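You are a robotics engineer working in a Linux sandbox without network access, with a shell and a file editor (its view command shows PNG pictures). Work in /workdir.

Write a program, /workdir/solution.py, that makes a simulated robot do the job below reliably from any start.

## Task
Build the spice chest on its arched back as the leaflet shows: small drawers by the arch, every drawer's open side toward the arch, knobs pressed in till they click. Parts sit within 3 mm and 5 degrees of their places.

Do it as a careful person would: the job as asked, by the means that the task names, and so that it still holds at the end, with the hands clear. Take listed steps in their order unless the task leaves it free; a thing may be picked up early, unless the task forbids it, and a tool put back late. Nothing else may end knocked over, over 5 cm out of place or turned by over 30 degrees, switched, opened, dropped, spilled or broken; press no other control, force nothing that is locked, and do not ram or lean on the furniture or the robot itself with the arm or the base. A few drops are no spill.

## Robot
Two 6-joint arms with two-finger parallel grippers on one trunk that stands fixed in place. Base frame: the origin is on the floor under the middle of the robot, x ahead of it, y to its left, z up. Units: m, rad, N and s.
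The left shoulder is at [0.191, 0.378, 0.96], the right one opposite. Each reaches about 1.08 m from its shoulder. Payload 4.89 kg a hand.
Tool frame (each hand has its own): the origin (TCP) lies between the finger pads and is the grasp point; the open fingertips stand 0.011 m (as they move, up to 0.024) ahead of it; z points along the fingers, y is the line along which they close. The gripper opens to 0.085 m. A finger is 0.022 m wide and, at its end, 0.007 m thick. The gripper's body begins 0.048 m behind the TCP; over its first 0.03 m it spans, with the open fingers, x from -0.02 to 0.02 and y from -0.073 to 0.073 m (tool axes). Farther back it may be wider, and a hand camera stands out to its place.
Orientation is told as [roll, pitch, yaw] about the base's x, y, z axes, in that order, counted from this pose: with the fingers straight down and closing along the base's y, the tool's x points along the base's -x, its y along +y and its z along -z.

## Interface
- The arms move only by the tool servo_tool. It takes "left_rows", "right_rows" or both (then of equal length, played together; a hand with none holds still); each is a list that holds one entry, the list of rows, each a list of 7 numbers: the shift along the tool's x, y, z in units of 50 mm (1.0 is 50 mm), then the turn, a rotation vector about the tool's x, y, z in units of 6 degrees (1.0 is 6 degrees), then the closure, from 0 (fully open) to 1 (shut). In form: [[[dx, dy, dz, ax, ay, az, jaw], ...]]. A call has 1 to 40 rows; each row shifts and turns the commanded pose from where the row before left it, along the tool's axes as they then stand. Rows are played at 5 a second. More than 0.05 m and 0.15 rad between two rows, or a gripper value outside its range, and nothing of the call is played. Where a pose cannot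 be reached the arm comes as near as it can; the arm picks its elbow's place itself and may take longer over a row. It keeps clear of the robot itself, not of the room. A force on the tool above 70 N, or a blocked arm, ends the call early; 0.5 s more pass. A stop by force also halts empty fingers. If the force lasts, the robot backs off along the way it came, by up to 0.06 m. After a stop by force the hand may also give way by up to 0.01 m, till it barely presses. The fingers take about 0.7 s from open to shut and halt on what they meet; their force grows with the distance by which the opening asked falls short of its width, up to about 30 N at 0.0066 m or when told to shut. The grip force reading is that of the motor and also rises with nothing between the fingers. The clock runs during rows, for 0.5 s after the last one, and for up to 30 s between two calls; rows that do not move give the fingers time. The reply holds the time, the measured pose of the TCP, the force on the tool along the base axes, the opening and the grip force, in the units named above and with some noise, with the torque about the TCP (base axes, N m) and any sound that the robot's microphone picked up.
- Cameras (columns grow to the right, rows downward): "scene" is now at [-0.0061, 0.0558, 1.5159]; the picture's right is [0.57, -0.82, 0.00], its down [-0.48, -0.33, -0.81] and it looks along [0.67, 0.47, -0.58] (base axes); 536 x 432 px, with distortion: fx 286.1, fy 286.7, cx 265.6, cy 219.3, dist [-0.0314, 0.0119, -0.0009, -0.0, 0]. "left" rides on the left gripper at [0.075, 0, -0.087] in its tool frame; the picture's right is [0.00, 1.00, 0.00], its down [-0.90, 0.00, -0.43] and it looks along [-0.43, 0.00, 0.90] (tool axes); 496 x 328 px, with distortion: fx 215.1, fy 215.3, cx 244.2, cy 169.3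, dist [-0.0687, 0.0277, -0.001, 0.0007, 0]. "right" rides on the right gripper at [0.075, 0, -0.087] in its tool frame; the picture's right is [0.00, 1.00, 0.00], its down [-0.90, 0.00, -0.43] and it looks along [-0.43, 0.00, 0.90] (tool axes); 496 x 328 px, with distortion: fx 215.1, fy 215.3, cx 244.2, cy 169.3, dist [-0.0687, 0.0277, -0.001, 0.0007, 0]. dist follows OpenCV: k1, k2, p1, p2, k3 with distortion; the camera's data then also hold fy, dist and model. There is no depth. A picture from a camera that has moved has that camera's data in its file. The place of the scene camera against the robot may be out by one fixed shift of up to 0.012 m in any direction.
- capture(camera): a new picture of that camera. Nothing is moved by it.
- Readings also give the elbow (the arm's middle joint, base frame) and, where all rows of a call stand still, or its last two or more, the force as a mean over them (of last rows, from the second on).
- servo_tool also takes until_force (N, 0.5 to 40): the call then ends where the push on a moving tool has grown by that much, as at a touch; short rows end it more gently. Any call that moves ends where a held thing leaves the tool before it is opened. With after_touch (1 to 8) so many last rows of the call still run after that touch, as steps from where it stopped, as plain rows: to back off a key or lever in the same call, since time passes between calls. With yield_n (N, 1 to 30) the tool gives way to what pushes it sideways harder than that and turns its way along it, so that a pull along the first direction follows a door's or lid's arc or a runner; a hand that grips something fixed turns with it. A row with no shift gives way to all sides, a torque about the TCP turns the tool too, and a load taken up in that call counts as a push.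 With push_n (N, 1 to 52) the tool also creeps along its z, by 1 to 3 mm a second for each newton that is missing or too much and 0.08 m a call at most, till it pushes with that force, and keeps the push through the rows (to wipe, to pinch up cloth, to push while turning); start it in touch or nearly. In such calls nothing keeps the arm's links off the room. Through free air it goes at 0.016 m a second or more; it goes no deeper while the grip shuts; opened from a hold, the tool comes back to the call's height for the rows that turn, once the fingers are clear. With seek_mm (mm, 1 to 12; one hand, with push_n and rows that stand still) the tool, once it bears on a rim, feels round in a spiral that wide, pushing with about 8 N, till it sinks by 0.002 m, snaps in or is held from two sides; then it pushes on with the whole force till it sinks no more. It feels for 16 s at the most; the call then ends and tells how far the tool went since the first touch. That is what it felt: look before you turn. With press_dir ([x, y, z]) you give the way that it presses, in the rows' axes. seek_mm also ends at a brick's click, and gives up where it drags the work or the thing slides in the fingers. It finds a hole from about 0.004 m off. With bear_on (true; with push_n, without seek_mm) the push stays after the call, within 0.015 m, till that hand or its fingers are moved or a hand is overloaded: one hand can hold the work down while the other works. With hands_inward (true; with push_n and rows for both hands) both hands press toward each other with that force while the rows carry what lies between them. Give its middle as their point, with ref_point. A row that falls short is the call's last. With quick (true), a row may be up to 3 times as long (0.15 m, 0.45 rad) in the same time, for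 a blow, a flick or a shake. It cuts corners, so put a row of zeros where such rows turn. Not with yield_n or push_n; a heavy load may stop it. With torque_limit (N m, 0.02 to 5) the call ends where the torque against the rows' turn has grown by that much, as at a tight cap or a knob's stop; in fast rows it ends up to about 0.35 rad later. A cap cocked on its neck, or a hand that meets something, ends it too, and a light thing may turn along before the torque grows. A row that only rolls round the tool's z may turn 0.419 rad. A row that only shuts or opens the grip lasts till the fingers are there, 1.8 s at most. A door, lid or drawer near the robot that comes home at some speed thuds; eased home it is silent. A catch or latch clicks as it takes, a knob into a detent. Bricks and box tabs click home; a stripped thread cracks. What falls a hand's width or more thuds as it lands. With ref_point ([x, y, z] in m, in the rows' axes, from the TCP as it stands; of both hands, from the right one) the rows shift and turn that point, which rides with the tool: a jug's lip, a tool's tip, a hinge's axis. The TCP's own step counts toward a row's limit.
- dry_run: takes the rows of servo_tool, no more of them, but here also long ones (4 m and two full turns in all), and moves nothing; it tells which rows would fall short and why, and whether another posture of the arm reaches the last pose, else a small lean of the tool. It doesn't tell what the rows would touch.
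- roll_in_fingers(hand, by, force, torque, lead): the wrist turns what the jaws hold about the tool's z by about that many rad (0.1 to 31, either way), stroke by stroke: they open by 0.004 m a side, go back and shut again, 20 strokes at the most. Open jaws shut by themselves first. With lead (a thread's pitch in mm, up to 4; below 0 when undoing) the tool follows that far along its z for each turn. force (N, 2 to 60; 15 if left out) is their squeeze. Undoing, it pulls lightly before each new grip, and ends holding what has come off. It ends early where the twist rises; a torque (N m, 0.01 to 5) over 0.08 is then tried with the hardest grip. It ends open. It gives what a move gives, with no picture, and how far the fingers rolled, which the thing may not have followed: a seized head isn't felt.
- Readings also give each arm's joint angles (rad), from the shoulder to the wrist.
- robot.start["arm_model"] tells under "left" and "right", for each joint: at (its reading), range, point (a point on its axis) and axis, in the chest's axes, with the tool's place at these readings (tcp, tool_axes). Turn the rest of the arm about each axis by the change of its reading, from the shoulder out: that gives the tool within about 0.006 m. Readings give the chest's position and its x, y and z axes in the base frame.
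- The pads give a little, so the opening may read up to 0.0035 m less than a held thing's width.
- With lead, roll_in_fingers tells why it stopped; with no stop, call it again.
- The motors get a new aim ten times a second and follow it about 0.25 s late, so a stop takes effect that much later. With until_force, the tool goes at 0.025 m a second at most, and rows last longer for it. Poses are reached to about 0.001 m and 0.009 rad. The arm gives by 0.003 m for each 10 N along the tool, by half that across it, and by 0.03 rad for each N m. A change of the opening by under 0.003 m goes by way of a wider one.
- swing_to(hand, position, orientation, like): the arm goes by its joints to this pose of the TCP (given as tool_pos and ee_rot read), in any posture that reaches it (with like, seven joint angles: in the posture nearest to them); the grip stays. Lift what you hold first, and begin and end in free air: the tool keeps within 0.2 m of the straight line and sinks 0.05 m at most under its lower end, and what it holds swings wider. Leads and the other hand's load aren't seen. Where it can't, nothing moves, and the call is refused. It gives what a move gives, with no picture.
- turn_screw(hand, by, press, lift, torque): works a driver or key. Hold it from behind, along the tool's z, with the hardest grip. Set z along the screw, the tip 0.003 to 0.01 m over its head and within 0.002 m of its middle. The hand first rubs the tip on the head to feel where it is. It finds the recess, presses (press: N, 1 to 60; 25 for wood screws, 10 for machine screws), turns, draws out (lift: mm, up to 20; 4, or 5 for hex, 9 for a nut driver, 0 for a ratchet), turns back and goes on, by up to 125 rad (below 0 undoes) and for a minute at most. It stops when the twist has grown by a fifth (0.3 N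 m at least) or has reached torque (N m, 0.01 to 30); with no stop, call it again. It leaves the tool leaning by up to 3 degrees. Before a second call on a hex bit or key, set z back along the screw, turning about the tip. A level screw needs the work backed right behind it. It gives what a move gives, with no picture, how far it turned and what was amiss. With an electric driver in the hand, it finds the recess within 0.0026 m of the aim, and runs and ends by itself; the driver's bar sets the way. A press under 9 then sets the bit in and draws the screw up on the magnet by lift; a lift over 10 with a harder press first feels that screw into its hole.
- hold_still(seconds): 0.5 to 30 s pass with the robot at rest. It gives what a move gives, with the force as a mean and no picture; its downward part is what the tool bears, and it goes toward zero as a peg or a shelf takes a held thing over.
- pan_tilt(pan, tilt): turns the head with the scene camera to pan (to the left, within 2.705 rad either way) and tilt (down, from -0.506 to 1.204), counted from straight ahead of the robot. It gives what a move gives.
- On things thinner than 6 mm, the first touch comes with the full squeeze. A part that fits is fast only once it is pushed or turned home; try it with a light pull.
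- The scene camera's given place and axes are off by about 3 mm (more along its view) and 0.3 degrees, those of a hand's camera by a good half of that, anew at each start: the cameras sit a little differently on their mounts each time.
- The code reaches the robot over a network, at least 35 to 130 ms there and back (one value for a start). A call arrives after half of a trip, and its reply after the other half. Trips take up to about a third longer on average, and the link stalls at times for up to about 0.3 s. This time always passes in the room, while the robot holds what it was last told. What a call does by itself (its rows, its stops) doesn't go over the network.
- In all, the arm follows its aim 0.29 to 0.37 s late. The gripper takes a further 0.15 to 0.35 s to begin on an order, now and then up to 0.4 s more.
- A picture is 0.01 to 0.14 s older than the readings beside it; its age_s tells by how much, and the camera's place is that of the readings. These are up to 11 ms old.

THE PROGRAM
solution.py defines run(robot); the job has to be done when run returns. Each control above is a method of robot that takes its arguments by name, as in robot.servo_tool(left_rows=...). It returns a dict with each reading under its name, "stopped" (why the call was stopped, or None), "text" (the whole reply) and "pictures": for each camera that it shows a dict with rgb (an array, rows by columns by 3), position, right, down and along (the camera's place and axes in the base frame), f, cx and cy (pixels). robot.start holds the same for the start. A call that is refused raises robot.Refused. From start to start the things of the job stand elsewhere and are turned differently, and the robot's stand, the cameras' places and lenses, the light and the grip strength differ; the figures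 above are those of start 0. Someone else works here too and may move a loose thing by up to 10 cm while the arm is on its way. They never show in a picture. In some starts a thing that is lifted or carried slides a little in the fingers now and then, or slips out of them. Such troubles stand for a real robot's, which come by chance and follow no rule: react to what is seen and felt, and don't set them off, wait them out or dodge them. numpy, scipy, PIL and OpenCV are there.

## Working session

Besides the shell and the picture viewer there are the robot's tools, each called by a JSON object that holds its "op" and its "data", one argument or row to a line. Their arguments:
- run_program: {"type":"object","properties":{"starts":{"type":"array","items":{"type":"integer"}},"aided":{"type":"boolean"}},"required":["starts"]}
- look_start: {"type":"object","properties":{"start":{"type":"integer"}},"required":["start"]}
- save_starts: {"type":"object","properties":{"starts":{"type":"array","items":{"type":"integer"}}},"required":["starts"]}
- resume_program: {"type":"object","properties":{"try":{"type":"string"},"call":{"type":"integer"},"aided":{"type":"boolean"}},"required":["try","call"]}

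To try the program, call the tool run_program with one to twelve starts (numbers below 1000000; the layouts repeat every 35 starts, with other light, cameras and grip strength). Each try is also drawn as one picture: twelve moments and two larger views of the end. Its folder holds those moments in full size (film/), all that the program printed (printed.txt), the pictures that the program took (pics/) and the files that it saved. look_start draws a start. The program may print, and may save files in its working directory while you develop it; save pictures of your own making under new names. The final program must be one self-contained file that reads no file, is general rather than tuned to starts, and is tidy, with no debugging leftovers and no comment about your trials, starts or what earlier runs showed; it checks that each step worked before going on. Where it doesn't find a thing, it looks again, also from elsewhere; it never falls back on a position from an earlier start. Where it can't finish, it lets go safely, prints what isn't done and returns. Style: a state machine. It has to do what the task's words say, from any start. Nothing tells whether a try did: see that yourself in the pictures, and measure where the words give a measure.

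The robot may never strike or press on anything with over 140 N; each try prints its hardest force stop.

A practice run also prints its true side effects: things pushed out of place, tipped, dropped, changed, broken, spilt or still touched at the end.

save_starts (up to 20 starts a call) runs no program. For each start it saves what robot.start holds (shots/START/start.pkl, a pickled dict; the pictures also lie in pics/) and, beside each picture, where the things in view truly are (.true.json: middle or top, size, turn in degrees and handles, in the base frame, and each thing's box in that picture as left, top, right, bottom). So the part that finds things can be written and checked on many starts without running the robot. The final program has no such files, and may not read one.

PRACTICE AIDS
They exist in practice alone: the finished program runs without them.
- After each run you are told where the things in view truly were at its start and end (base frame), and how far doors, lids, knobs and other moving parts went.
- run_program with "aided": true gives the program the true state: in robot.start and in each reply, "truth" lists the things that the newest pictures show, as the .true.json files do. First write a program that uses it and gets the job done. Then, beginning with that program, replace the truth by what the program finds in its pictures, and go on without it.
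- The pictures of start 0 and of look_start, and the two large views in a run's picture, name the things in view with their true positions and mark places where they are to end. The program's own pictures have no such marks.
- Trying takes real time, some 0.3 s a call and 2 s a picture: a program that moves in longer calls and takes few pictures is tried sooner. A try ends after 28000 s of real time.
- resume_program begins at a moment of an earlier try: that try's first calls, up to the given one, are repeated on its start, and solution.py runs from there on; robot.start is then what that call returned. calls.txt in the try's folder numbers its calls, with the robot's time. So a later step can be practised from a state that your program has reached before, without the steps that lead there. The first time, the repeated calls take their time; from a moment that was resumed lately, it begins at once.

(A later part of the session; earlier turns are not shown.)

```bash
cd /workdir; python3 -c "
import pickle, json
for i in range(37):
    d=pickle.load(open(f'shots/{i}/start.pkl','rb'))
    th={}
    for c in ['scene','left','right']:
        for t in json.load(open(f'shots/{i}/pics/000_{c}.true.json'))['things']:
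            th[(t['name'],tuple(t['centre']))]=t
    s=f'{i:2d} '
    for k,t in sorted(th.items()):
        if 'back' in t['name'] or 'shelf' in t['name'] : s+='%s %s %d | '%(t['name'].split()[-1],t['centre'],t['yaw'])
    s+=' knobs '+str([(t['centre'][2],t['tilt']) for t in th.values() if 'knob' in t['name']])
    s+=' rack '+''.join(t['name'].replace('chest ','')[:2]+'%d '%t['yaw'] for t in sorted(th.values(),key=lambda t:t['centre'][0]) if t['centre'][2]>0.778)
    s+=' dt '+str(set(t['tilt'] for t in th.values() if 'knob' not in t['name']))
    print(s)
"
```

```text
 0 back [0.61, 0.475, 0.75] 50 | board [0.476, 0.705, 0.781] -45 |  knobs [(0.755, 180), (0.755, 0), (0.755, 0)] rack si-135 si-135 pl-45 gr-45 sh-45 di45 di45  dt {0}
 1 back [0.89, -0.028, 0.75] -93 | board [0.885, 0.212, 0.781] -90 |  knobs [(0.755, 0), (0.755, 0), (0.755, 0), (0.755, 0)] rack si-180 si-180 pl-90 gr-90 sh-90 di0 di0  dt {0}
 2 back [0.892, -0.006, 0.75] -76 | board [0.885, 0.262, 0.781] -90 |  knobs [(0.755, 0), (0.755, 0), (0.767, 0), (0.755, 0)] rack si-180 si-180 pl-90 gr-90 sh-90 di0 di0  dt {0}
 3 back [0.888, 0.063, 0.75] -3 | board [0.885, 0.312, 0.781] -90 |  knobs [(0.755, 0), (0.755, 0), (0.755, 0), (0.755, 0)] rack si-180 si-180 pl-90 gr-90 sh-90 di0 di0  dt {0}
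 4 back [0.891, -0.047, 0.75] -90 | board [0.885, 0.212, 0.781] -90 |  knobs [(0.755, 0), (0.767, 0), (0.755, 0), (0.755, 0)] rack si-180 si-180 pl-90 gr-90 sh-90 di0 di0  dt {0}
 5 back [0.847, -0.048, 0.75] -107 | board [0.835, 0.212, 0.781] -90 |  knobs [(0.767, 0), (0.755, 0), (0.755, 0), (0.755, 0)] rack si-180 si-180 pl-90 gr-90 sh-90 di0 di0  dt {0}
 6 back [0.752, -0.041, 0.75] -103 | board [0.835, 0.212, 0.781] -90 |  knobs [(0.755, 0), (0.748, 76), (0.755, 0), (0.755, 0)] rack si-180 si-180 pl-90 gr-90 sh-90 di0 di0  dt {0}
 7 back [0.828, -0.03, 0.75] -179 | board [0.835, 0.212, 0.781] -90 |  knobs [(0.755, 0), (0.755, 0), (0.755, 0), (0.748, 76)] rack si-180 si-180 pl-90 gr-90 sh-90 di0 di0  dt {0}
 8 back [0.828, 0.04, 0.75] -99 | board [0.885, 0.312, 0.781] -90 |  knobs [(0.755, 0), (0.767, 0), (0.748, 76), (0.755, 0)] rack si-180 si-180 pl-90 gr-90 sh-90 di0 di0  dt {0}
 9 back [0.832, -0.044, 0.75] -104 | board [0.835, 0.212, 0.781] -90 |  knobs [(0.767, 0), (0.755, 0), (0.748, 76), (0.755, 0)] rack si-180 si-180 pl-90 gr-90 sh-90 di0 di0  dt {0}
10 back [0.813, 0.072, 0.75] -82 | board [0.885, 0.312, 0.781] -90 |  knobs [(0.755, 0), (0.767, 0), (0.755, 0), (0.755, 0)] rack si-180 si-180 pl-90 gr-90 sh-90 di0 di0  dt {0}
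11 back [0.83, 0.011, 0.75] -72 | board [0.835, 0.262, 0.781] -90 |  knobs [(0.755, 0), (0.755, 0), (0.755, 0), (0.755, 0)] rack si-180 si-180 pl-90 gr-90 sh-90 di0 di0  dt {0}
12 back [0.78, 0.116, 0.75] 179 | board [0.835, 0.362, 0.781] -90 |  knobs [(0.748, 76), (0.755, 0), (0.755, 0), (0.748, 76)] rack si-180 si-180 pl-90 gr-90 sh-90 di0 di0  dt {0}
13 back [0.827, 0.027, 0.75] -84 | board [0.835, 0.262, 0.781] -90 |  knobs [(0.755, 0), (0.755, 0), (0.755, 0), (0.755, 0)] rack si-180 si-180 pl-90 gr-90 sh-90 di0 di0  dt {0}
14 back [0.787, 0.048, 0.75] 179 | board [0.835, 0.262, 0.781] -90 |  knobs [(0.755, 0), (0.748, 76), (0.748, 76), (0.755, 0)] rack si-180 si-180 pl-90 gr-90 sh-90 di0 di0  dt {0}
15 back [0.802, 0.062, 0.75] -78 | board [0.835, 0.312, 0.781] -90 |  knobs [(0.755, 0), (0.755, 0), (0.755, 0), (0.755, 0)] rack si-180 si-180 pl-90 gr-90 sh-90 di0 di0  dt {0}
16 back [0.799, 0.009, 0.75] -78 | board [0.835, 0.262, 0.781] -90 |  knobs [(0.755, 0), (0.755, 0), (0.755, 0), (0.755, 0)] rack si-180 si-180 pl-90 gr-90 sh-90 di0 di0  dt {0}
17 back [0.834, 0.003, 0.75] 13 | board [0.885, 0.262, 0.781] -90 |  knobs [(0.755, 0), (0.767, 0), (0.755, 0), (0.755, 0)] rack si-180 si-180 pl-90 gr-90 sh-90 di0 di0  dt {0}
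18 back [0.808, 0.07, 0.75] 3 | board [0.835, 0.362, 0.781] -90 |  knobs [(0.755, 0), (0.755, 0), (0.755, 0), (0.748, 76)] rack si-180 si-180 pl-90 gr-90 sh-90 di0 di0  dt {0}
19 back [0.861, 0.063, 0.75] 4 | board [0.885, 0.312, 0.781] -90 |  knobs [(0.755, 0), (0.755, 0), (0.755, 0), (0.755, 0)] rack si-180 si-180 pl-90 gr-90 sh-90 di0 di0  dt {0}
20 back [0.877, 0.008, 0.75] -87 | board [0.885, 0.262, 0.781] -90 |  knobs [(0.755, 0), (0.755, 0), (0.767, 0), (0.755, 0)] rack si-180 si-180 pl-90 gr-90 sh-90 di0 di0  dt {0}
21 back [0.771, 0.043, 0.75] -170 | board [0.835, 0.312, 0.781] -90 |  knobs [(0.755, 0), (0.767, 0), (0.755, 0), (0.755, 0)] rack si-180 si-180 pl-90 gr-90 sh-90 di0 di0  dt {0}
22 back [0.807, 0.055, 0.75] 68 | board [0.835, 0.312, 0.781] -90 |  knobs [(0.755, 0), (0.755, 0), (0.767, 0), (0.755, 0)] rack si-180 si-180 pl-90 gr-90 sh-90 di0 di0  dt {0}
23 back [0.874, 0.014, 0.75] -30 | board [0.885, 0.262, 0.781] -90 |  knobs [(0.755, 0), (0.748, 76), (0.755, 0), (0.755, 0)] rack si-180 si-180 pl-90 gr-90 sh-90 di0 di0  dt {0}
24 back [0.793, -0.031, 0.75] -99 | board [0.835, 0.212, 0.781] -90 |  knobs [(0.755, 0), (0.755, 0), (0.755, 0), (0.755, 0)] rack si-180 si-180 pl-90 gr-90 sh-90 di0 di0  dt {0}
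25 back [0.761, 0.101, 0.75] 12 | board [0.835, 0.362, 0.781] -90 |  knobs [(0.755, 0), (0.755, 0), (0.755, 0), (0.755, 0)] rack si-180 si-180 pl-90 gr-90 sh-90 di0 di0  dt {0}
26 back [0.776, 0.022, 0.75] 14 | board [0.835, 0.262, 0.781] -90 |  knobs [(0.755, 0), (0.755, 0), (0.755, 0), (0.755, 0)] rack si-180 si-180 pl-90 gr-90 sh-90 di0 di0  dt {0}
27 back [0.833, 0.029, 0.75] -86 | board [0.835, 0.262, 0.781] -90 |  knobs [(0.755, 0), (0.755, 0), (0.755, 0), (0.755, 0)] rack si-180 si-180 pl-90 gr-90 sh-90 di0 di0  dt {0}
28 back [0.78, 0.045, 0.75] -90 | board [0.835, 0.312, 0.781] -90 |  knobs [(0.755, 0), (0.767, 0), (0.755, 0), (0.755, 0)] rack si-180 si-180 pl-90 gr-90 sh-90 di0 di0  dt {0}
29 back [0.821, -0.017, 0.75] -88 | board [0.835, 0.262, 0.781] -90 |  knobs [(0.755, 0), (0.749, 75), (0.755, 0), (0.751, 0)] rack si-180 si-180 pl-90 gr-90 sh-90 di0 di0  dt {0}
30 back [0.769, 0.072, 0.75] -91 | board [0.835, 0.312, 0.781] -90 |  knobs [(0.748, 76), (0.755, 0), (0.755, 0), (0.755, 0)] rack si-180 si-180 pl-90 gr-90 sh-90 di0 di0  dt {0}
31 back [0.823, 0.121, 0.75] -85 | board [0.835, 0.362, 0.781] -90 |  knobs [(0.755, 0), (0.755, 0), (0.755, 0), (0.755, 0)] rack si-180 si-180 pl-90 gr-90 sh-90 di0 di0  dt {0}
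32 back [0.803, -0.037, 0.75] -70 | board [0.835, 0.212, 0.781] -90 |  knobs [(0.755, 0), (0.767, 0), (0.748, 76), (0.755, 0)] rack si-180 si-180 pl-90 gr-90 sh-90 di0 di0  dt {0}
33 back [0.738, 0.023, 0.75] -15 | board [0.835, 0.262, 0.781] -90 |  knobs [(0.755, 0), (0.755, 0), (0.755, 0), (0.755, 0)] rack si-180 si-180 pl-90 gr-90 sh-90 di0 di0  dt {0}
34 back [0.807, 0.007, 0.75] -89 | board [0.835, 0.262, 0.781] -90 |  knobs [(0.755, 0), (0.748, 76), (0.755, 0), (0.755, 0)] rack si-180 si-180 pl-90 gr-90 sh-90 di0 di0  dt {0}
35 back [0.61, 0.476, 0.75] 50 | board [0.476, 0.705, 0.781] -45 |  knobs [(0.755, 180), (0.748, 76), (0.755, 0), (0.755, 0)] rack si-135 si-135 pl-45 gr-45 sh-45 di45 di45  dt {0}
36 back [0.89, -0.028, 0.75] -93 | board [0.885, 0.212, 0.781] -90 |  knobs [(0.755, 0), (0.755, 0), (0.755, 0), (0.755, 0)] rack si-180 si-180 pl-90 gr-90 sh-90 di0 di0  dt {0}
```

View /workdir/runs/003_start3/pics/000_scene.png

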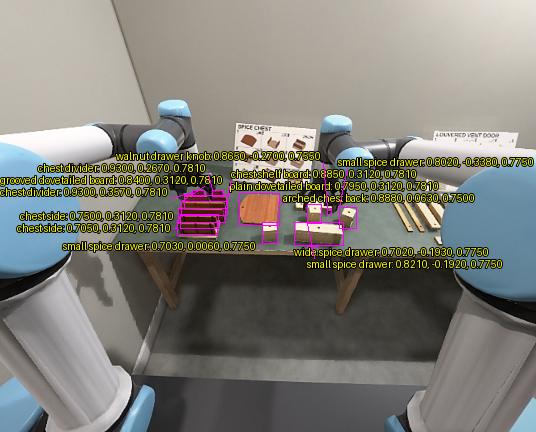

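```bash
cd /workdir; mkdir -p dev; cat > dev/base0.py <<'EOF'
import numpy as np, cv2, pickle, time
from scipy.spatial.transform import Rotation as Rot
R0=np.diag([-1.,1,-1])
def eul(r,p,y): return Rot.from_euler('xyz',[r,p,y]).as_matrix()@R0
class Rob:
    def __init__(s,robot):
        s.r=robot; s.last=robot.start; s.jaw={'left':0.,'right':0.}; s.n=0
    def pose(s,h):
        return np.array(s.last[h+'_tool_pos']), eul(*s.last[h+'_ee_rot'])
    def rows(s,h,p,R,step=0.045,astep=0.14,jaw=None,frm=None):
        p0,Ra=frm or s.pose(h)
        if R is None: R=Ra
        if jaw is not None: s.jaw[h]=jaw
        rv=Rot.from_matrix(Ra.T@R).as_rotvec(); d=np.array(p)-p0
        n=max(1,int(np.ceil(max(np.linalg.norm(d)/step,np.linalg.norm(rv)/astep))))
        out=[]
        for i in range(n):
            Ri=Ra@Rot.from_rotvec(rv*i/n).as_matrix()
            out.append([*map(float,Ri.T@d/n/0.05),*map(float,rv/n/np.radians(6)),float(s.jaw[h])])
        return out
    def servo(s,h,rows,**k):
        t=time.time()
        s.last=s.r.servo_tool(**{h+'_rows':[rows]},**k)
        l=s.last
        print('servo',h,len(rows),k,'t',l['t'],'pos',l[h+'_tool_pos'],'rot',l[h+'_ee_rot'],'F',l[h+'_force'],'M',l[h+'_moment'],'w',l[h+'_gripper_width'],l[h+'_finger_force'],'stop',l['stopped'],'pics',list(l.get('pictures',{})),'real %.1f'%(time.time()-t))
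        return s.last
    def move(s,h,p,R=None,step=0.045,jaw=None,**k):
        rows=s.rows(h,p,R,step,jaw=jaw)
        for i in range(0,len(rows),40): s.servo(h,rows[i:i+40],**k)
        return s.last
    def cap(s,c,name):
        t=time.time()
        r=s.r.capture(camera=c); s.last=r
        pickle.dump(r,open(f'c{s.n:02d}_{name}.pkl','wb')); s.n+=1
        print('cap',name,'t',r['t'],'real %.1f'%(time.time()-t))
        return r['pictures'][c]
    def look(s,h,target,dist,yaw=0.,elev=90.,name='x'):
        R=eul(0,np.radians(elev)-np.arccos(0.4297),yaw)
        along=R@np.array([-0.4297,0,0.903])
        p=np.array(target)-dist*along-R@np.array([0.075,0,-0.087])
        s.move(h,p,R)
        return s.cap(h,name)
EOF
cat dev/base0.py - > solution.py <<'EOF'
def run(robot):
    r=Rob(robot)
    print(robot.start.get('truth'))
    print([a for a in dir(robot) if not a.startswith('_')])
    r.look('left',[0.82,0.312,0.78],0.30,0,90,'rack')
    print(r.last['text']); print(r.last.keys())
    r.look('left',[0.73,0.312,0.816],0.16,0,80,'rack1')
    r.look('left',[0.82,0.312,0.816],0.16,0,80,'rack2')
    r.look('left',[0.9,0.312,0.816],0.16,0,80,'rack3')
    r.look('left',[0.705,0.312,0.78],0.2,0,45,'rack4')
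    r.move('left',[0.65,0.3,1.0],eul(0,0,0))
    r.look('right',[0.85,-0.25,0.75],0.33,0,90,'drawers')
    r.look('right',[0.93,-0.25,0.75],0.2,0,75,'knobs')
    r.move('right',[0.65,-0.3,1.0],eul(0,0,0))
    print(r.last['text']); print(r.last.keys())
    r.look('left',[0.888,0.063,0.75],0.24,0,90,'back')
    r.look('left',[0.888,0.063,0.75],0.22,0,50,'back2')
    r.look('left',[1.12,0.0,0.88],0.32,0,30,'leaf')
    r.cap('scene','scene')
EOF
```

```text
(no output)
```

{"op": "run_program", "data": {
  "starts": [3],
  "aided": true
}}

```text
start 3: the program crashed; ended at 2 s after 2 calls; force stops 0; side effects: none; picture: runs/004_start3/film.png
truly, at the start (base frame, m): arched chest back middle [0.888, 0.063, 0.75], turned -3.0 degrees; chest side middle [0.705, 0.312, 0.781], turned -180.0 degrees; chest side middle [0.75, 0.312, 0.781], turned -180.0 degrees; plain dovetailed board middle [0.795, 0.312, 0.781], turned -90.0 degrees; grooved dovetailed board middle [0.84, 0.312, 0.781], turned -90.0 degrees; chest shelf board middle [0.885, 0.312, 0.781], turned -90.0 degrees; chest divider middle [0.93, 0.357, 0.781], turned 0.0 degrees; chest divider middle [0.93, 0.267, 0.781], turned 0.0 degrees; wide spice drawer middle [0.702, -0.193, 0.775], turned -96.0 degrees; small spice drawer middle [0.703, 0.006, 0.775], turned -81.0 degrees; small spice drawer middle [0.821, -0.192, 0.775], turned 177.0 degrees; small spice drawer middle [0.802, -0.338, 0.775], turned 152.0 degrees; walnut drawer knob middle [0.965, -0.111, 0.755], turned 159.0 degrees; walnut drawer knob middle [0.977, -0.16, 0.755], turned -118.0 degrees; walnut drawer knob middle [0.865, -0.27, 0.755], turned 96.0 degrees; walnut drawer knob middle [0.938, -0.348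, 0.755], turned -9.0 degrees
truly, at the end (base frame, m): arched chest back middle [0.888, 0.063, 0.75], turned -3.0 degrees; chest side middle [0.705, 0.312, 0.781], turned -180.0 degrees; chest side middle [0.75, 0.312, 0.781], turned -180.0 degrees; plain dovetailed board middle [0.795, 0.312, 0.781], turned -90.0 degrees; grooved dovetailed board middle [0.84, 0.312, 0.781], turned -90.0 degrees; chest shelf board middle [0.885, 0.312, 0.781], turned -90.0 degrees; chest divider middle [0.93, 0.357, 0.781], turned 0.0 degrees; chest divider middle [0.93, 0.267, 0.781], turned 0.0 degrees; wide spice drawer middle [0.702, -0.193, 0.775], turned -96.0 degrees; small spice drawer middle [0.703, 0.006, 0.775], turned -81.0 degrees; small spice drawer middle [0.821, -0.192, 0.775], turned 177.0 degrees; small spice drawer middle [0.802, -0.338, 0.775], turned 152.0 degrees; walnut drawer knob middle [0.965, -0.111, 0.755], turned 159.0 degrees; walnut drawer knob middle [0.977, -0.16, 0.755], turned -118.0 degrees; walnut drawer knob middle [0.865, -0.27, 0.755], turned 96.0 degrees; walnut drawer knob middle [0.938, -0.348, 0.755], turned -9.0 degrees
9, 0.012, 0.07], 'yaw': -90.0, 'tilt': 0, 'foot_top_z': [0.746, 0.816]}, {'name': 'chest shelf board', 'centre': [0.885, 0.312, 0.781], 'size': [0.195, 0.01, 0.07], 'yaw': -90.0, 'tilt': 0, 'foot_top_z': [0.746, 0.816]}, {'name': 'chest divider', 'centre': [0.93, 0.357, 0.781], 'size': [0.008, 0.056, 0.07], 'yaw': 0.0, 'tilt': 0, 'foot_top_z': [0.746, 0.816]}, {'name': 'chest divider', 'centre': [0.93, 0.267, 0.781], 'size': [0.008, 0.056, 0.07], 'yaw': 0.0, 'tilt': 0, 'foot_top_z': [0.746, 0.816]}, {'name': 'wide spice drawer', 'centre': [0.702, -0.193, 0.775], 'size': [0.186, 0.05, 0.07], 'yaw': -96.0, 'tilt': 0, 'foot_top_z':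 [0.74, 0.81]}, {'name': 'small spice drawer', 'centre': [0.703, 0.006, 0.775], 'size': [0.056, 0.05, 0.07], 'yaw': -81.0, 'tilt': 0, 'foot_top_z': [0.74, 0.81]}, {'name': 'small spice drawer', 'centre': [0.821, -0.192, 0.775], 'size': [0.056, 0.05, 0.07], 'yaw': 177.0, 'tilt': 0, 'foot_top_z': [0.74, 0.81]}, {'name': 'small spice drawer', 'centre': [0.802, -0.338, 0.775], 'size': [0.056, 0.05, 0.07], 'yaw': 152.0, 'tilt': 0, 'foot_top_z': [0.74, 0.81]}, {'name': 'walnut drawer knob', 'centre': [0.965, -0.111, 0.755], 'size': [0.021, 0.021, 0.03], 'yaw': 159.0, 'tilt': 0, 'foot_top_z': [0.74, 0.77]}, {'name': 'walnut drawer knob', 'centre': [0.977, -0.16, 0.755], 'size': [0.021, 0.021, 0.03], 'yaw': -118.0, 'tilt': 0, 'foot_top_z': [0.74, 0.77]}, {'name': 'walnut drawer knob', 'centre': [0.865, -0.27, 0.755], 'size': [0.021, 0.021, 0.03], 'yaw': 96.0, 'tilt': 0, 'foot_top_z': [0.74, 0.77]}, {'name': 'walnut drawer knob', 'centre': [0.938, -0.348, 0.755], 'size': [0.021, 0.021, 0.03], 'yaw': -9.0, 'tilt': 0, 'foot_top_z': [0.74, 0.77]}]
['Refused', 'start']
servo left 6 {} t 2.1 pos [0.83, 0.3065, 0.9715] rot [-0.004, 0.398, -0.002] F [-0.1, 0.5, -0.5] M [0.02, -0.04, 0.02] w 0.0852 0.2 stop None pics [] real 1.2
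Traceback (most recent call last):
  File "solution.py", line 47, in run
    r.look('left',[0.82,0.312,0.78],0.30,0,90,'rack')
    ~~~~~~^^^^^^^^^^^^^^^^^^^^^^^^^^^^^^^^^^^^^^^^^^^
  File "solution.py", line 42, in look
    return s.cap(h,name)
           ~~~~~^^^^^^^^
  File "solution.py", line 35, in cap
    print('cap',name,'t',r['t'],'real %.1f'%(time.time()-t))
                         ~^^^^^
KeyError: 't'
```

```bash
cd /workdir; sed -i "s/r=s.r.capture(camera=c); s.last=r/r=s.r.capture(camera=c); r['last']={k:v for k,v in s.last.items() if k!='pictures'}/; s/print('cap',name,'t',r\['t'\],/print('cap',name,list(r),r['text'],/" dev/base0.py solution.py; sed -i "/robot.start.get('truth')/d" solution.py
```

```text
(no output)
```

{"op": "run_program", "data": {
  "starts": [3],
  "aided": true
}}

```text
start 3: the program ran to its end; ended at 24 s after 23 calls; force stops 0; side effects: none; picture: runs/005_start3/film.png
truly, at the start (base frame, m): arched chest back middle [0.888, 0.063, 0.75], turned -3.0 degrees; chest side middle [0.705, 0.312, 0.781], turned -180.0 degrees; chest side middle [0.75, 0.312, 0.781], turned -180.0 degrees; plain dovetailed board middle [0.795, 0.312, 0.781], turned -90.0 degrees; grooved dovetailed board middle [0.84, 0.312, 0.781], turned -90.0 degrees; chest shelf board middle [0.885, 0.312, 0.781], turned -90.0 degrees; chest divider middle [0.93, 0.357, 0.781], turned 0.0 degrees; chest divider middle [0.93, 0.267, 0.781], turned 0.0 degrees; wide spice drawer middle [0.702, -0.193, 0.775], turned -96.0 degrees; small spice drawer middle [0.703, 0.006, 0.775], turned -81.0 degrees; small spice drawer middle [0.821, -0.192, 0.775], turned 177.0 degrees; small spice drawer middle [0.802, -0.338, 0.775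], turned 152.0 degrees; walnut drawer knob middle [0.965, -0.111, 0.755], turned 159.0 degrees; walnut drawer knob middle [0.977, -0.16, 0.755], turned -118.0 degrees; walnut drawer knob middle [0.865, -0.27, 0.755], turned 96.0 degrees; walnut drawer knob middle [0.938, -0.348, 0.755], turned -9.0 degrees
truly, at the end (base frame, m): arched chest back middle [0.888, 0.063, 0.75], turned -3.0 degrees; grooved dovetailed board middle [0.84, 0.312, 0.781], turned -90.0 degrees; chest shelf board middle [0.885, 0.312, 0.781], turned -90.0 degrees; chest divider middle [0.93, 0.357, 0.781], turned 0.0 degrees; chest divider middle [0.93, 0.267, 0.781], turned 0.0 degrees; wide spice drawer middle [0.702, -0.193, 0.775], turned -96.0 degrees; small spice drawer middle [0.703, 0.006, 0.775], turned -81.0 degrees; small spice drawer middle [0.821, -0.192, 0.775], turned 177.0 degrees; small spice drawer middle [0.802, -0.338, 0.775], turned 152.0 degrees; walnut drawer knob middle [0.965, -0.111, 0.755], turned 159.0 degrees; walnut drawer knob middle [0.977, -0.16, 0.755], turned -118.0 degrees; walnut drawer knob middle [0.865, -0.27, 0.755], turned 96.0 degrees; walnut drawer knob middle [0.938, -0.348, 0.755], turned -9.0 degrees; leaflet middle [1.184, 0.0, 0.873], turned -99.0 degrees; knob block middle [0.907, -0.212, 0.751], turned -90.0 degrees
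'truth', 'pictures', 'last'] taken real 0.8
servo right 4 {} t 14.6 pos [0.848, -0.2371, 0.947] rot [0.003, 0.321, 0.002] F [1.1, 0.0, 0.6] M [-0.01, 0.05, 0.0] w 0.085 0.1 stop None pics [] real 0.9
cap knobs ['stopped', 'text', 'taken', 'truth', 'pictures', 'last'] taken real 0.8
servo right 5 {} t 17.1 pos [0.6486, -0.2971, 1.0] rot [-0.003, -0.002, 0.0] F [-0.5, 0.0, -0.5] M [-0.01, 0.03, -0.02] w 0.085 0.0 stop None pics [] real 1.4
t: 17.1
left_tool_pos: [0.6477, 0.2995, 0.9984]
left_ee_rot: [0.003, -0.005, -0.005]
left_force: [0.3, -0.5, 0.2]
left_moment: [0.01, -0.03, 0.05]
left_gripper_width: 0.0852
left_finger_force: 0.1
left_joint angles: [-0.021, 0.272, 0.0, 1.637, 1.913, 1.574, -0.026]
left_elbow: [0.1729, 0.4165, 1.37]
right_tool_pos: [0.6486, -0.2971, 1.0]
right_ee_rot: [-0.003, -0.002, 0.0]
right_force: [-0.5, 0.0, -0.5]
right_moment: [-0.01, 0.03, -0.02]
right_gripper_width: 0.085
right_finger_force: 0.0
right_joint angles: [-0.017, 0.274, 0.0, 1.627, 1.904, 1.574, -0.017]
right_elbow: [0.1748, -0.4121, 1.3676]
right joints allow a turn about the tool's z of: [2.967, -2.967]
chest position: [-0.0003, -0.0002, 0.9601]
chest axes: [[1.0, -0.0002, 0.0], [0.0002, 1.0, 0.0], [0.0, 0.0, 1.0]]
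head pan, tilt: [0.035, 0.757]
dict_keys(['stopped', 'text', 't', 'left_tool_pos', 'left_ee_rot', 'left_force', 'left_moment', 'left_gripper_width', 'left_finger_force', 'left_joint angles', 'left_elbow', 'right_tool_pos', 'right_ee_rot', 'right_force', 'right_moment', 'right_gripper_width', 'right_finger_force', 'right_joint angles', 'right_elbow', "right joints allow a turn about the tool's z of", 'chest position', 'chest axes', 'head pan, tilt', 'truth', 'pictures'])
servo left 9 {} t 20.4 pos [0.8342, 0.138, 0.9178] rot [-0.002, 0.302, 0.0] F [0.7, 0.2, 0.3] M [0.0, -0.05, 0.02] w 0.0852 0.1 stop None pics [] real 2.5
cap back ['stopped', 'text', 'taken', 'truth', 'pictures', 'last'] taken real 0.9
servo left 4 {} t 22.0 pos [0.8422, 0.062, 0.8522] rot [-0.003, -0.251, 0.0] F [-0.2, 0.1, 0.3] M [0.01, -0.05, 0.03] w 0.0852 0.0 stop None pics [] real 1.1
cap back2 ['stopped', 'text', 'taken', 'truth', 'pictures', 'last'] taken real 0.8
servo left 5 {} t 24.0 pos [0.9532, 0.0009, 1.0098] rot [0.002, -0.6, -0.002] F [-0.2, 0.4, 0.4] M [-0.01, 0.02, 0.05] w 0.0852 0.1 stop None pics [] real 1.6
cap leaf ['stopped', 'text', 'taken', 'truth', 'pictures', 'last'] taken real 1.2
cap scene ['stopped', 'text', 'taken', 'truth', 'pictures', 'last'] taken real 0.7
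```

```bash
cd /workdir; ls -R runs/005_start3 | head -80; grep -E "^servo|^cap" runs/005_start3/printed.txt | cut -c1-170; cat runs/005_start3/calls.txt | head -5 | cut -c1-300
```

```text
runs/005_start3:
c00_rack.pkl
c01_rack1.pkl
c02_rack2.pkl
c03_rack3.pkl
c04_rack4.pkl
c05_drawers.pkl
c06_knobs.pkl
c07_back.pkl
c08_back2.pkl
c09_leaf.pkl
c10_scene.pkl
calls.txt
film
film.png
pics
printed.txt
solution.py

runs/005_start3/film:
00_0s.png
01_5s.png
02_5s.png
03_11s.png
04_11s.png
05_17s.png
06_17s.png
07_24s.png
08_24s.png
09_24s.png
10_24s.png
11_24s.png

runs/005_start3/pics:
000_left.json
000_left.png
000_right.json
000_right.png
000_scene.json
000_scene.png
002_left.json
002_left.png
004_left.json
004_left.png
006_left.json
006_left.png
009_left.json
009_left.png
011_left.json
011_left.png
015_right.json
015_right.png
017_right.json
017_right.png
021_left.json
021_left.png
023_left.json
023_left.png
026_left.json
026_left.png
027_scene.json
027_scene.png
servo left 6 {} t 2.2 pos [0.8298, 0.306, 0.9713] rot [-0.004, 0.396, -0.002] F [-0.1, 0.5, -0.3] M [0.02, -0.05, 0.02] w 0.0852 0.2 stop None pics [] real 1.4
cap rack ['stopped', 'text', 'taken', 'truth', 'pictures', 'last'] taken real 0.8
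servo left 3 {} t 3.8 pos [0.7515, 0.3131, 0.873] rot [0.0, 0.276, 0.0] F [-0.3, 0.0, -1.2] M [0.0, 0.01, 0.01] w 0.0852 0.0 stop None pics [] real 1.0
cap rack1 ['stopped', 'text', 'taken', 'truth', 'pictures', 'last'] taken real 0.8
servo left 2 {} t 5.0 pos [0.8389, 0.312, 0.8691] rot [0.002, 0.274, -0.002] F [-0.4, -0.5, -0.3] M [-0.01, 0.03, 0.0] w 0.0852 0.0 stop None pics [] real 0.9
cap rack2 ['stopped', 'text', 'taken', 'truth', 'pictures', 'last'] taken real 0.7
servo left 2 {} t 6.6 pos [0.8964, 0.313, 0.8693] rot [0.001, 0.26, -0.002] F [-0.3, 0.7, -0.5] M [0.03, -0.03, 0.03] w 0.0852 0.1 stop None pics [] real 1.4
cap rack3 ['stopped', 'text', 'taken', 'truth', 'pictures', 'last'] taken real 0.8
servo left 6 {} t 9.9 pos [0.6664, 0.3108, 0.8634] rot [0.0, -0.335, 0.005] F [-0.1, -0.5, 0.4] M [-0.04, 0.0, -0.01] w 0.0852 0.0 stop None pics [] real 1.8
cap rack4 ['stopped', 'text', 'taken', 'truth', 'pictures', 'last'] taken real 0.8
servo left 4 {} t 11.4 pos [0.6477, 0.2997, 0.9981] rot [0.003, -0.007, -0.005] F [0.1, 0.8, -0.6] M [-0.02, 0.01, 0.01] w 0.0852 0.0 stop None pics [] real 0.9
servo right 7 {} t 13.6 pos [0.8296, -0.2325, 0.9708] rot [0.002, 0.354, 0.002] F [0.7, -0.5, 0.3] M [-0.03, 0.02, 0.0] w 0.085 0.1 stop None pics [] real 1.7
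cap drawers ['stopped', 'text', 'taken', 'truth', 'pictures', 'last'] taken real 0.8
servo right 4 {} t 14.6 pos [0.848, -0.2371, 0.947] rot [0.003, 0.321, 0.002] F [1.1, 0.0, 0.6] M [-0.01, 0.05, 0.0] w 0.085 0.1 stop None pics [] real 0.9
cap knobs ['stopped', 'text', 'taken', 'truth', 'pictures', 'last'] taken real 0.8
servo right 5 {} t 17.1 pos [0.6486, -0.2971, 1.0] rot [-0.003, -0.002, 0.0] F [-0.5, 0.0, -0.5] M [-0.01, 0.03, -0.02] w 0.085 0.0 stop None pics [] real 1.4
servo left 9 {} t 20.4 pos [0.8342, 0.138, 0.9178] rot [-0.002, 0.302, 0.0] F [0.7, 0.2, 0.3] M [0.0, -0.05, 0.02] w 0.0852 0.1 stop None pics [] real 2.5
cap back ['stopped', 'text', 'taken', 'truth', 'pictures', 'last'] taken real 0.9
servo left 4 {} t 22.0 pos [0.8422, 0.062, 0.8522] rot [-0.003, -0.251, 0.0] F [-0.2, 0.1, 0.3] M [0.01, -0.05, 0.03] w 0.0852 0.0 stop None pics [] real 1.1
cap back2 ['stopped', 'text', 'taken', 'truth', 'pictures', 'last'] taken real 0.8
servo left 5 {} t 24.0 pos [0.9532, 0.0009, 1.0098] rot [0.002, -0.6, -0.002] F [-0.2, 0.4, 0.4] M [-0.01, 0.02, 0.05] w 0.0852 0.1 stop None pics [] real 1.6
cap leaf ['stopped', 'text', 'taken', 'truth', 'pictures', 'last'] taken real 1.2
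cap scene ['stopped', 'text', 'taken', 'truth', 'pictures', 'last'] taken real 0.7
1 2.2 s servo_tool
2 2.2 s capture
3 3.8 s servo_tool
4 3.9 s capture
5 5.0 s servo_tool
```

```bash
cd /workdir; cat > dev/mont.py <<'EOF'
import sys,cv2,numpy as np
# mont.py out scale cols rot files...
out,sc,cols,rot=sys.argv[1],float(sys.argv[2]),int(sys.argv[3]),int(sys.argv[4])
ims=[]
for f in sys.argv[5:]:
    crop=None
    if ':' in f: f,c=f.split(':'); crop=list(map(int,c.split(',')))
    i=cv2.imread(f)
    if crop: i=i[crop[1]:crop[3],crop[0]:crop[2]]
    if rot: i=i[::-1,::-1]
    i=cv2.resize(i,None,fx=sc,fy=sc,interpolation=cv2.INTER_CUBIC if sc>=1 else cv2.INTER_AREA)
    cv2.putText(i,f.split('/')[-1][:-4],(3,14),0,0.45,(0,255,255),1)
    ims.append(i)
H=max(i.shape[0] for i in ims);W=max(i.shape[1] for i in ims)
ims=[cv2.copyMakeBorder(i,0,H-i.shape[0],0,W-i.shape[1],0) for i in ims]
while len(ims)%cols: ims.append(np.zeros_like(ims[0]))
cv2.imwrite(out,np.vstack([np.hstack(ims[k:k+cols]) for k in range(0,len(ims),cols)]))
EOF
P=runs/005_start3/pics; python3 dev/mont.py v/a.png 3 1 1 $P/026_left.png; python3 dev/mont.py v/b.png 1.6 2 1 $P/002_left.png $P/004_left.png $P/009_left.png $P/011_left.png; python3 dev/mont.py v/c.png 1.6 2 1 $P/015_right.png $P/017_right.png $P/021_left.png $P/023_left.png
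```

```text
(no output)
```

View /workdir/v/a.png

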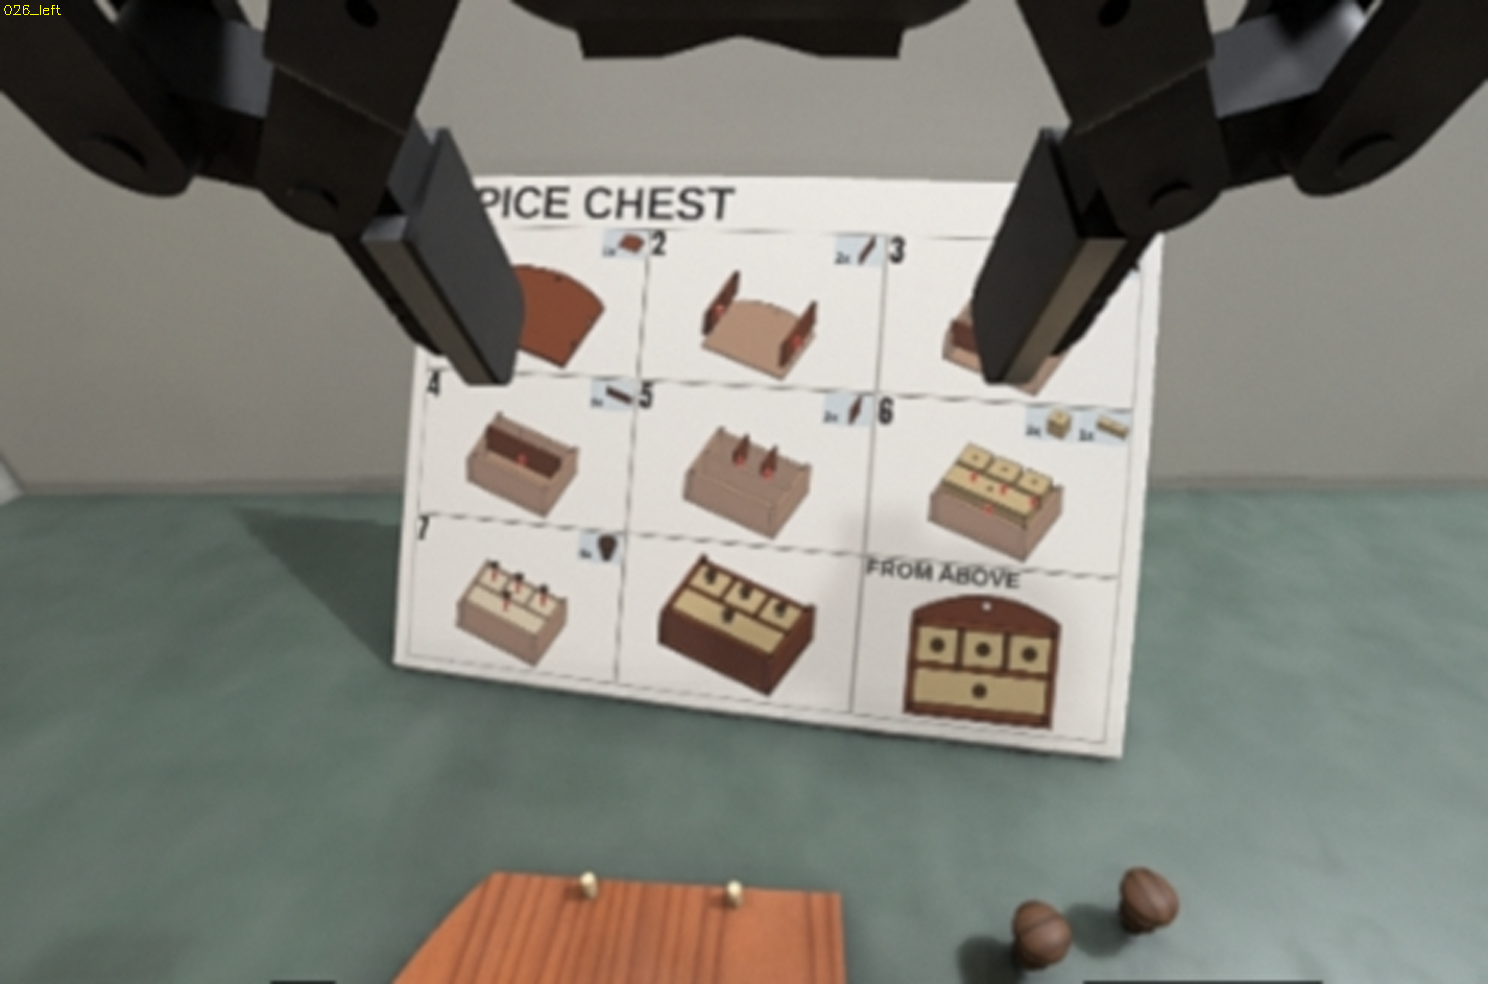

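View /workdir/v/b.png

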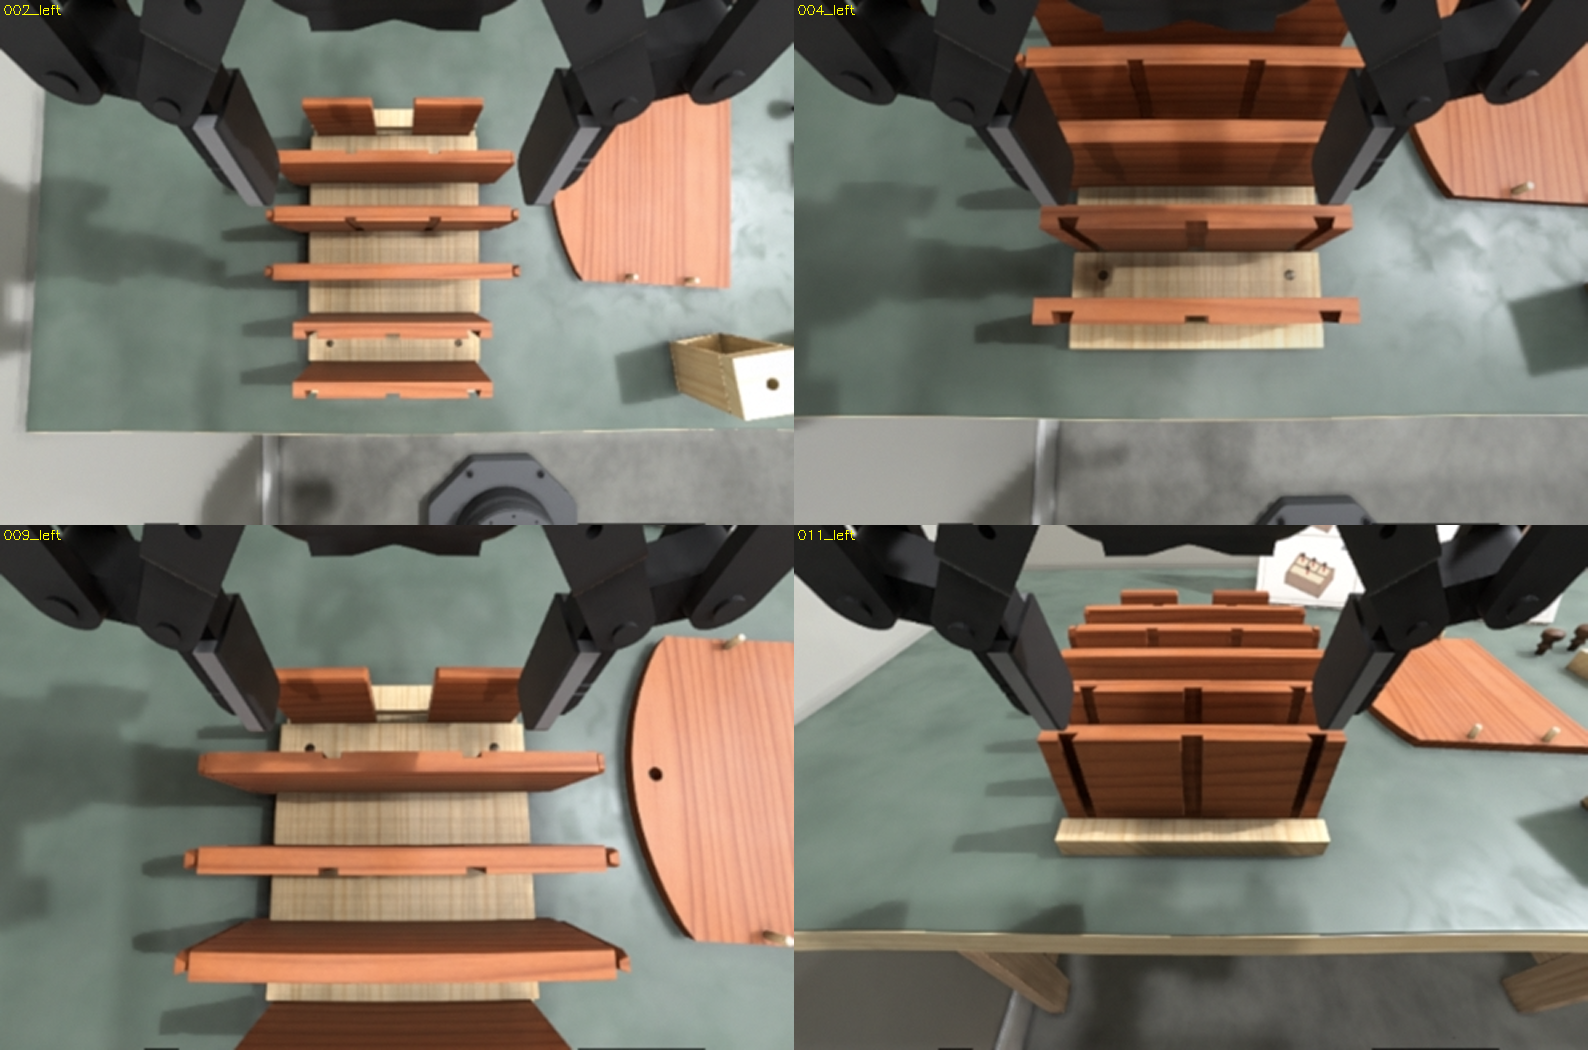

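View /workdir/v/c.png

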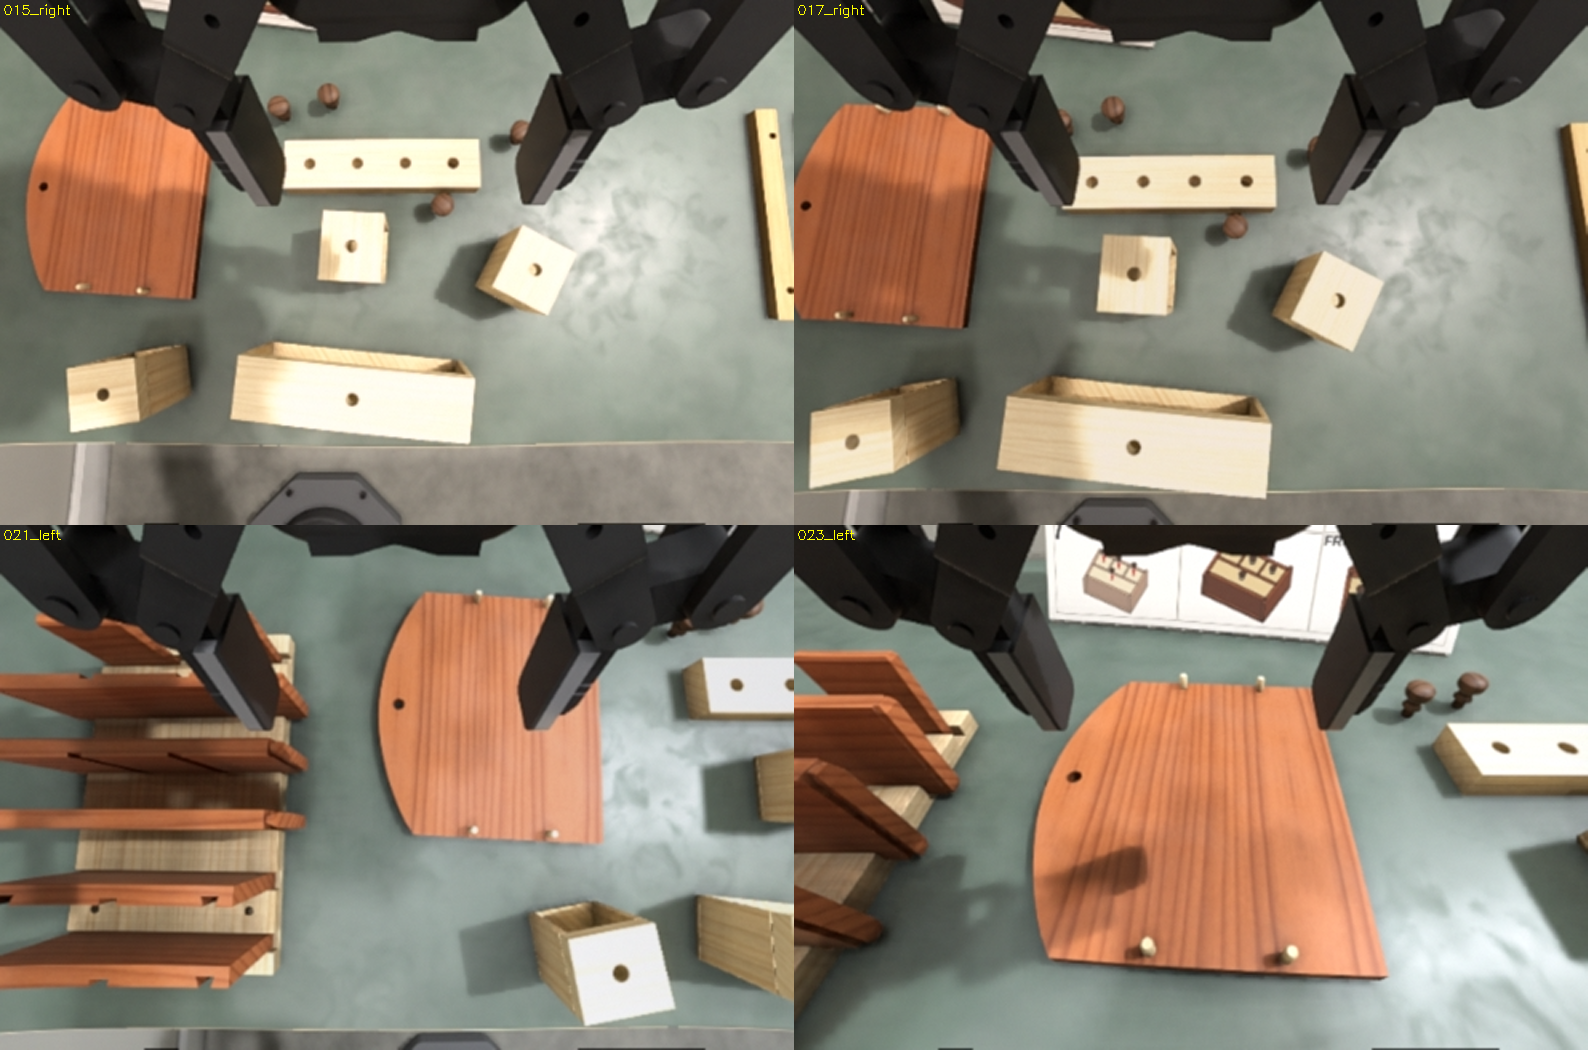

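```bash
cd /workdir
cat dev/base0.py - > solution.py <<'EOF'
def run(robot):
    r=Rob(robot)
    h='left'
    Z=[0,0,0,0,0,0,0]
    p=np.array([0.72,0.25,0.95]); R=eul(0,0,0.3)
    r.move(h,p,R)
    for i in range(3): r.servo(h,[Z])
    print('correct')
    for i in range(4): r.move(h,p,R)
    print('x steps .2')
    for i in range(5): r.servo(h,[[0.004,0,0,0,0,0,0]])
    for i in range(5): r.servo(h,[[-0.004,0,0,0,0,0,0]])
    print('y steps .2')
    for i in range(5): r.servo(h,[[0,0.004,0,0,0,0,0]])
    for i in range(5): r.servo(h,[[0,-0.004,0,0,0,0,0]])
    print('rz steps .002')
    for i in range(5): r.servo(h,[[0,0,0,0,0,0.0191,0]])
    for i in range(7): r.servo(h,[[0,0,0,0,0,-0.0191,0]])
    print('ry steps .002')
    for i in range(5): r.servo(h,[[0,0,0,0,0.0191,0,0]])
    for i in range(7): r.servo(h,[[0,0,0,0,-0.0191,0,0]])
    print('rx steps .002')
    for i in range(5): r.servo(h,[[0,0,0,0.0191,0,0,0]])
    for i in range(7): r.servo(h,[[0,0,0,-0.0191,0,0,0]])
    for i in range(3):
        c=r.cap(h,'x'); print({k:v for k,v in c.items() if k in('position','right','down','along')})
    print(robot.dry_run(left_rows=[[[-10,0,0,0,0,0,0]]]))
    print(robot.hold_still(seconds=0.5)['text'])
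EOF
```

```text
(no output)
```

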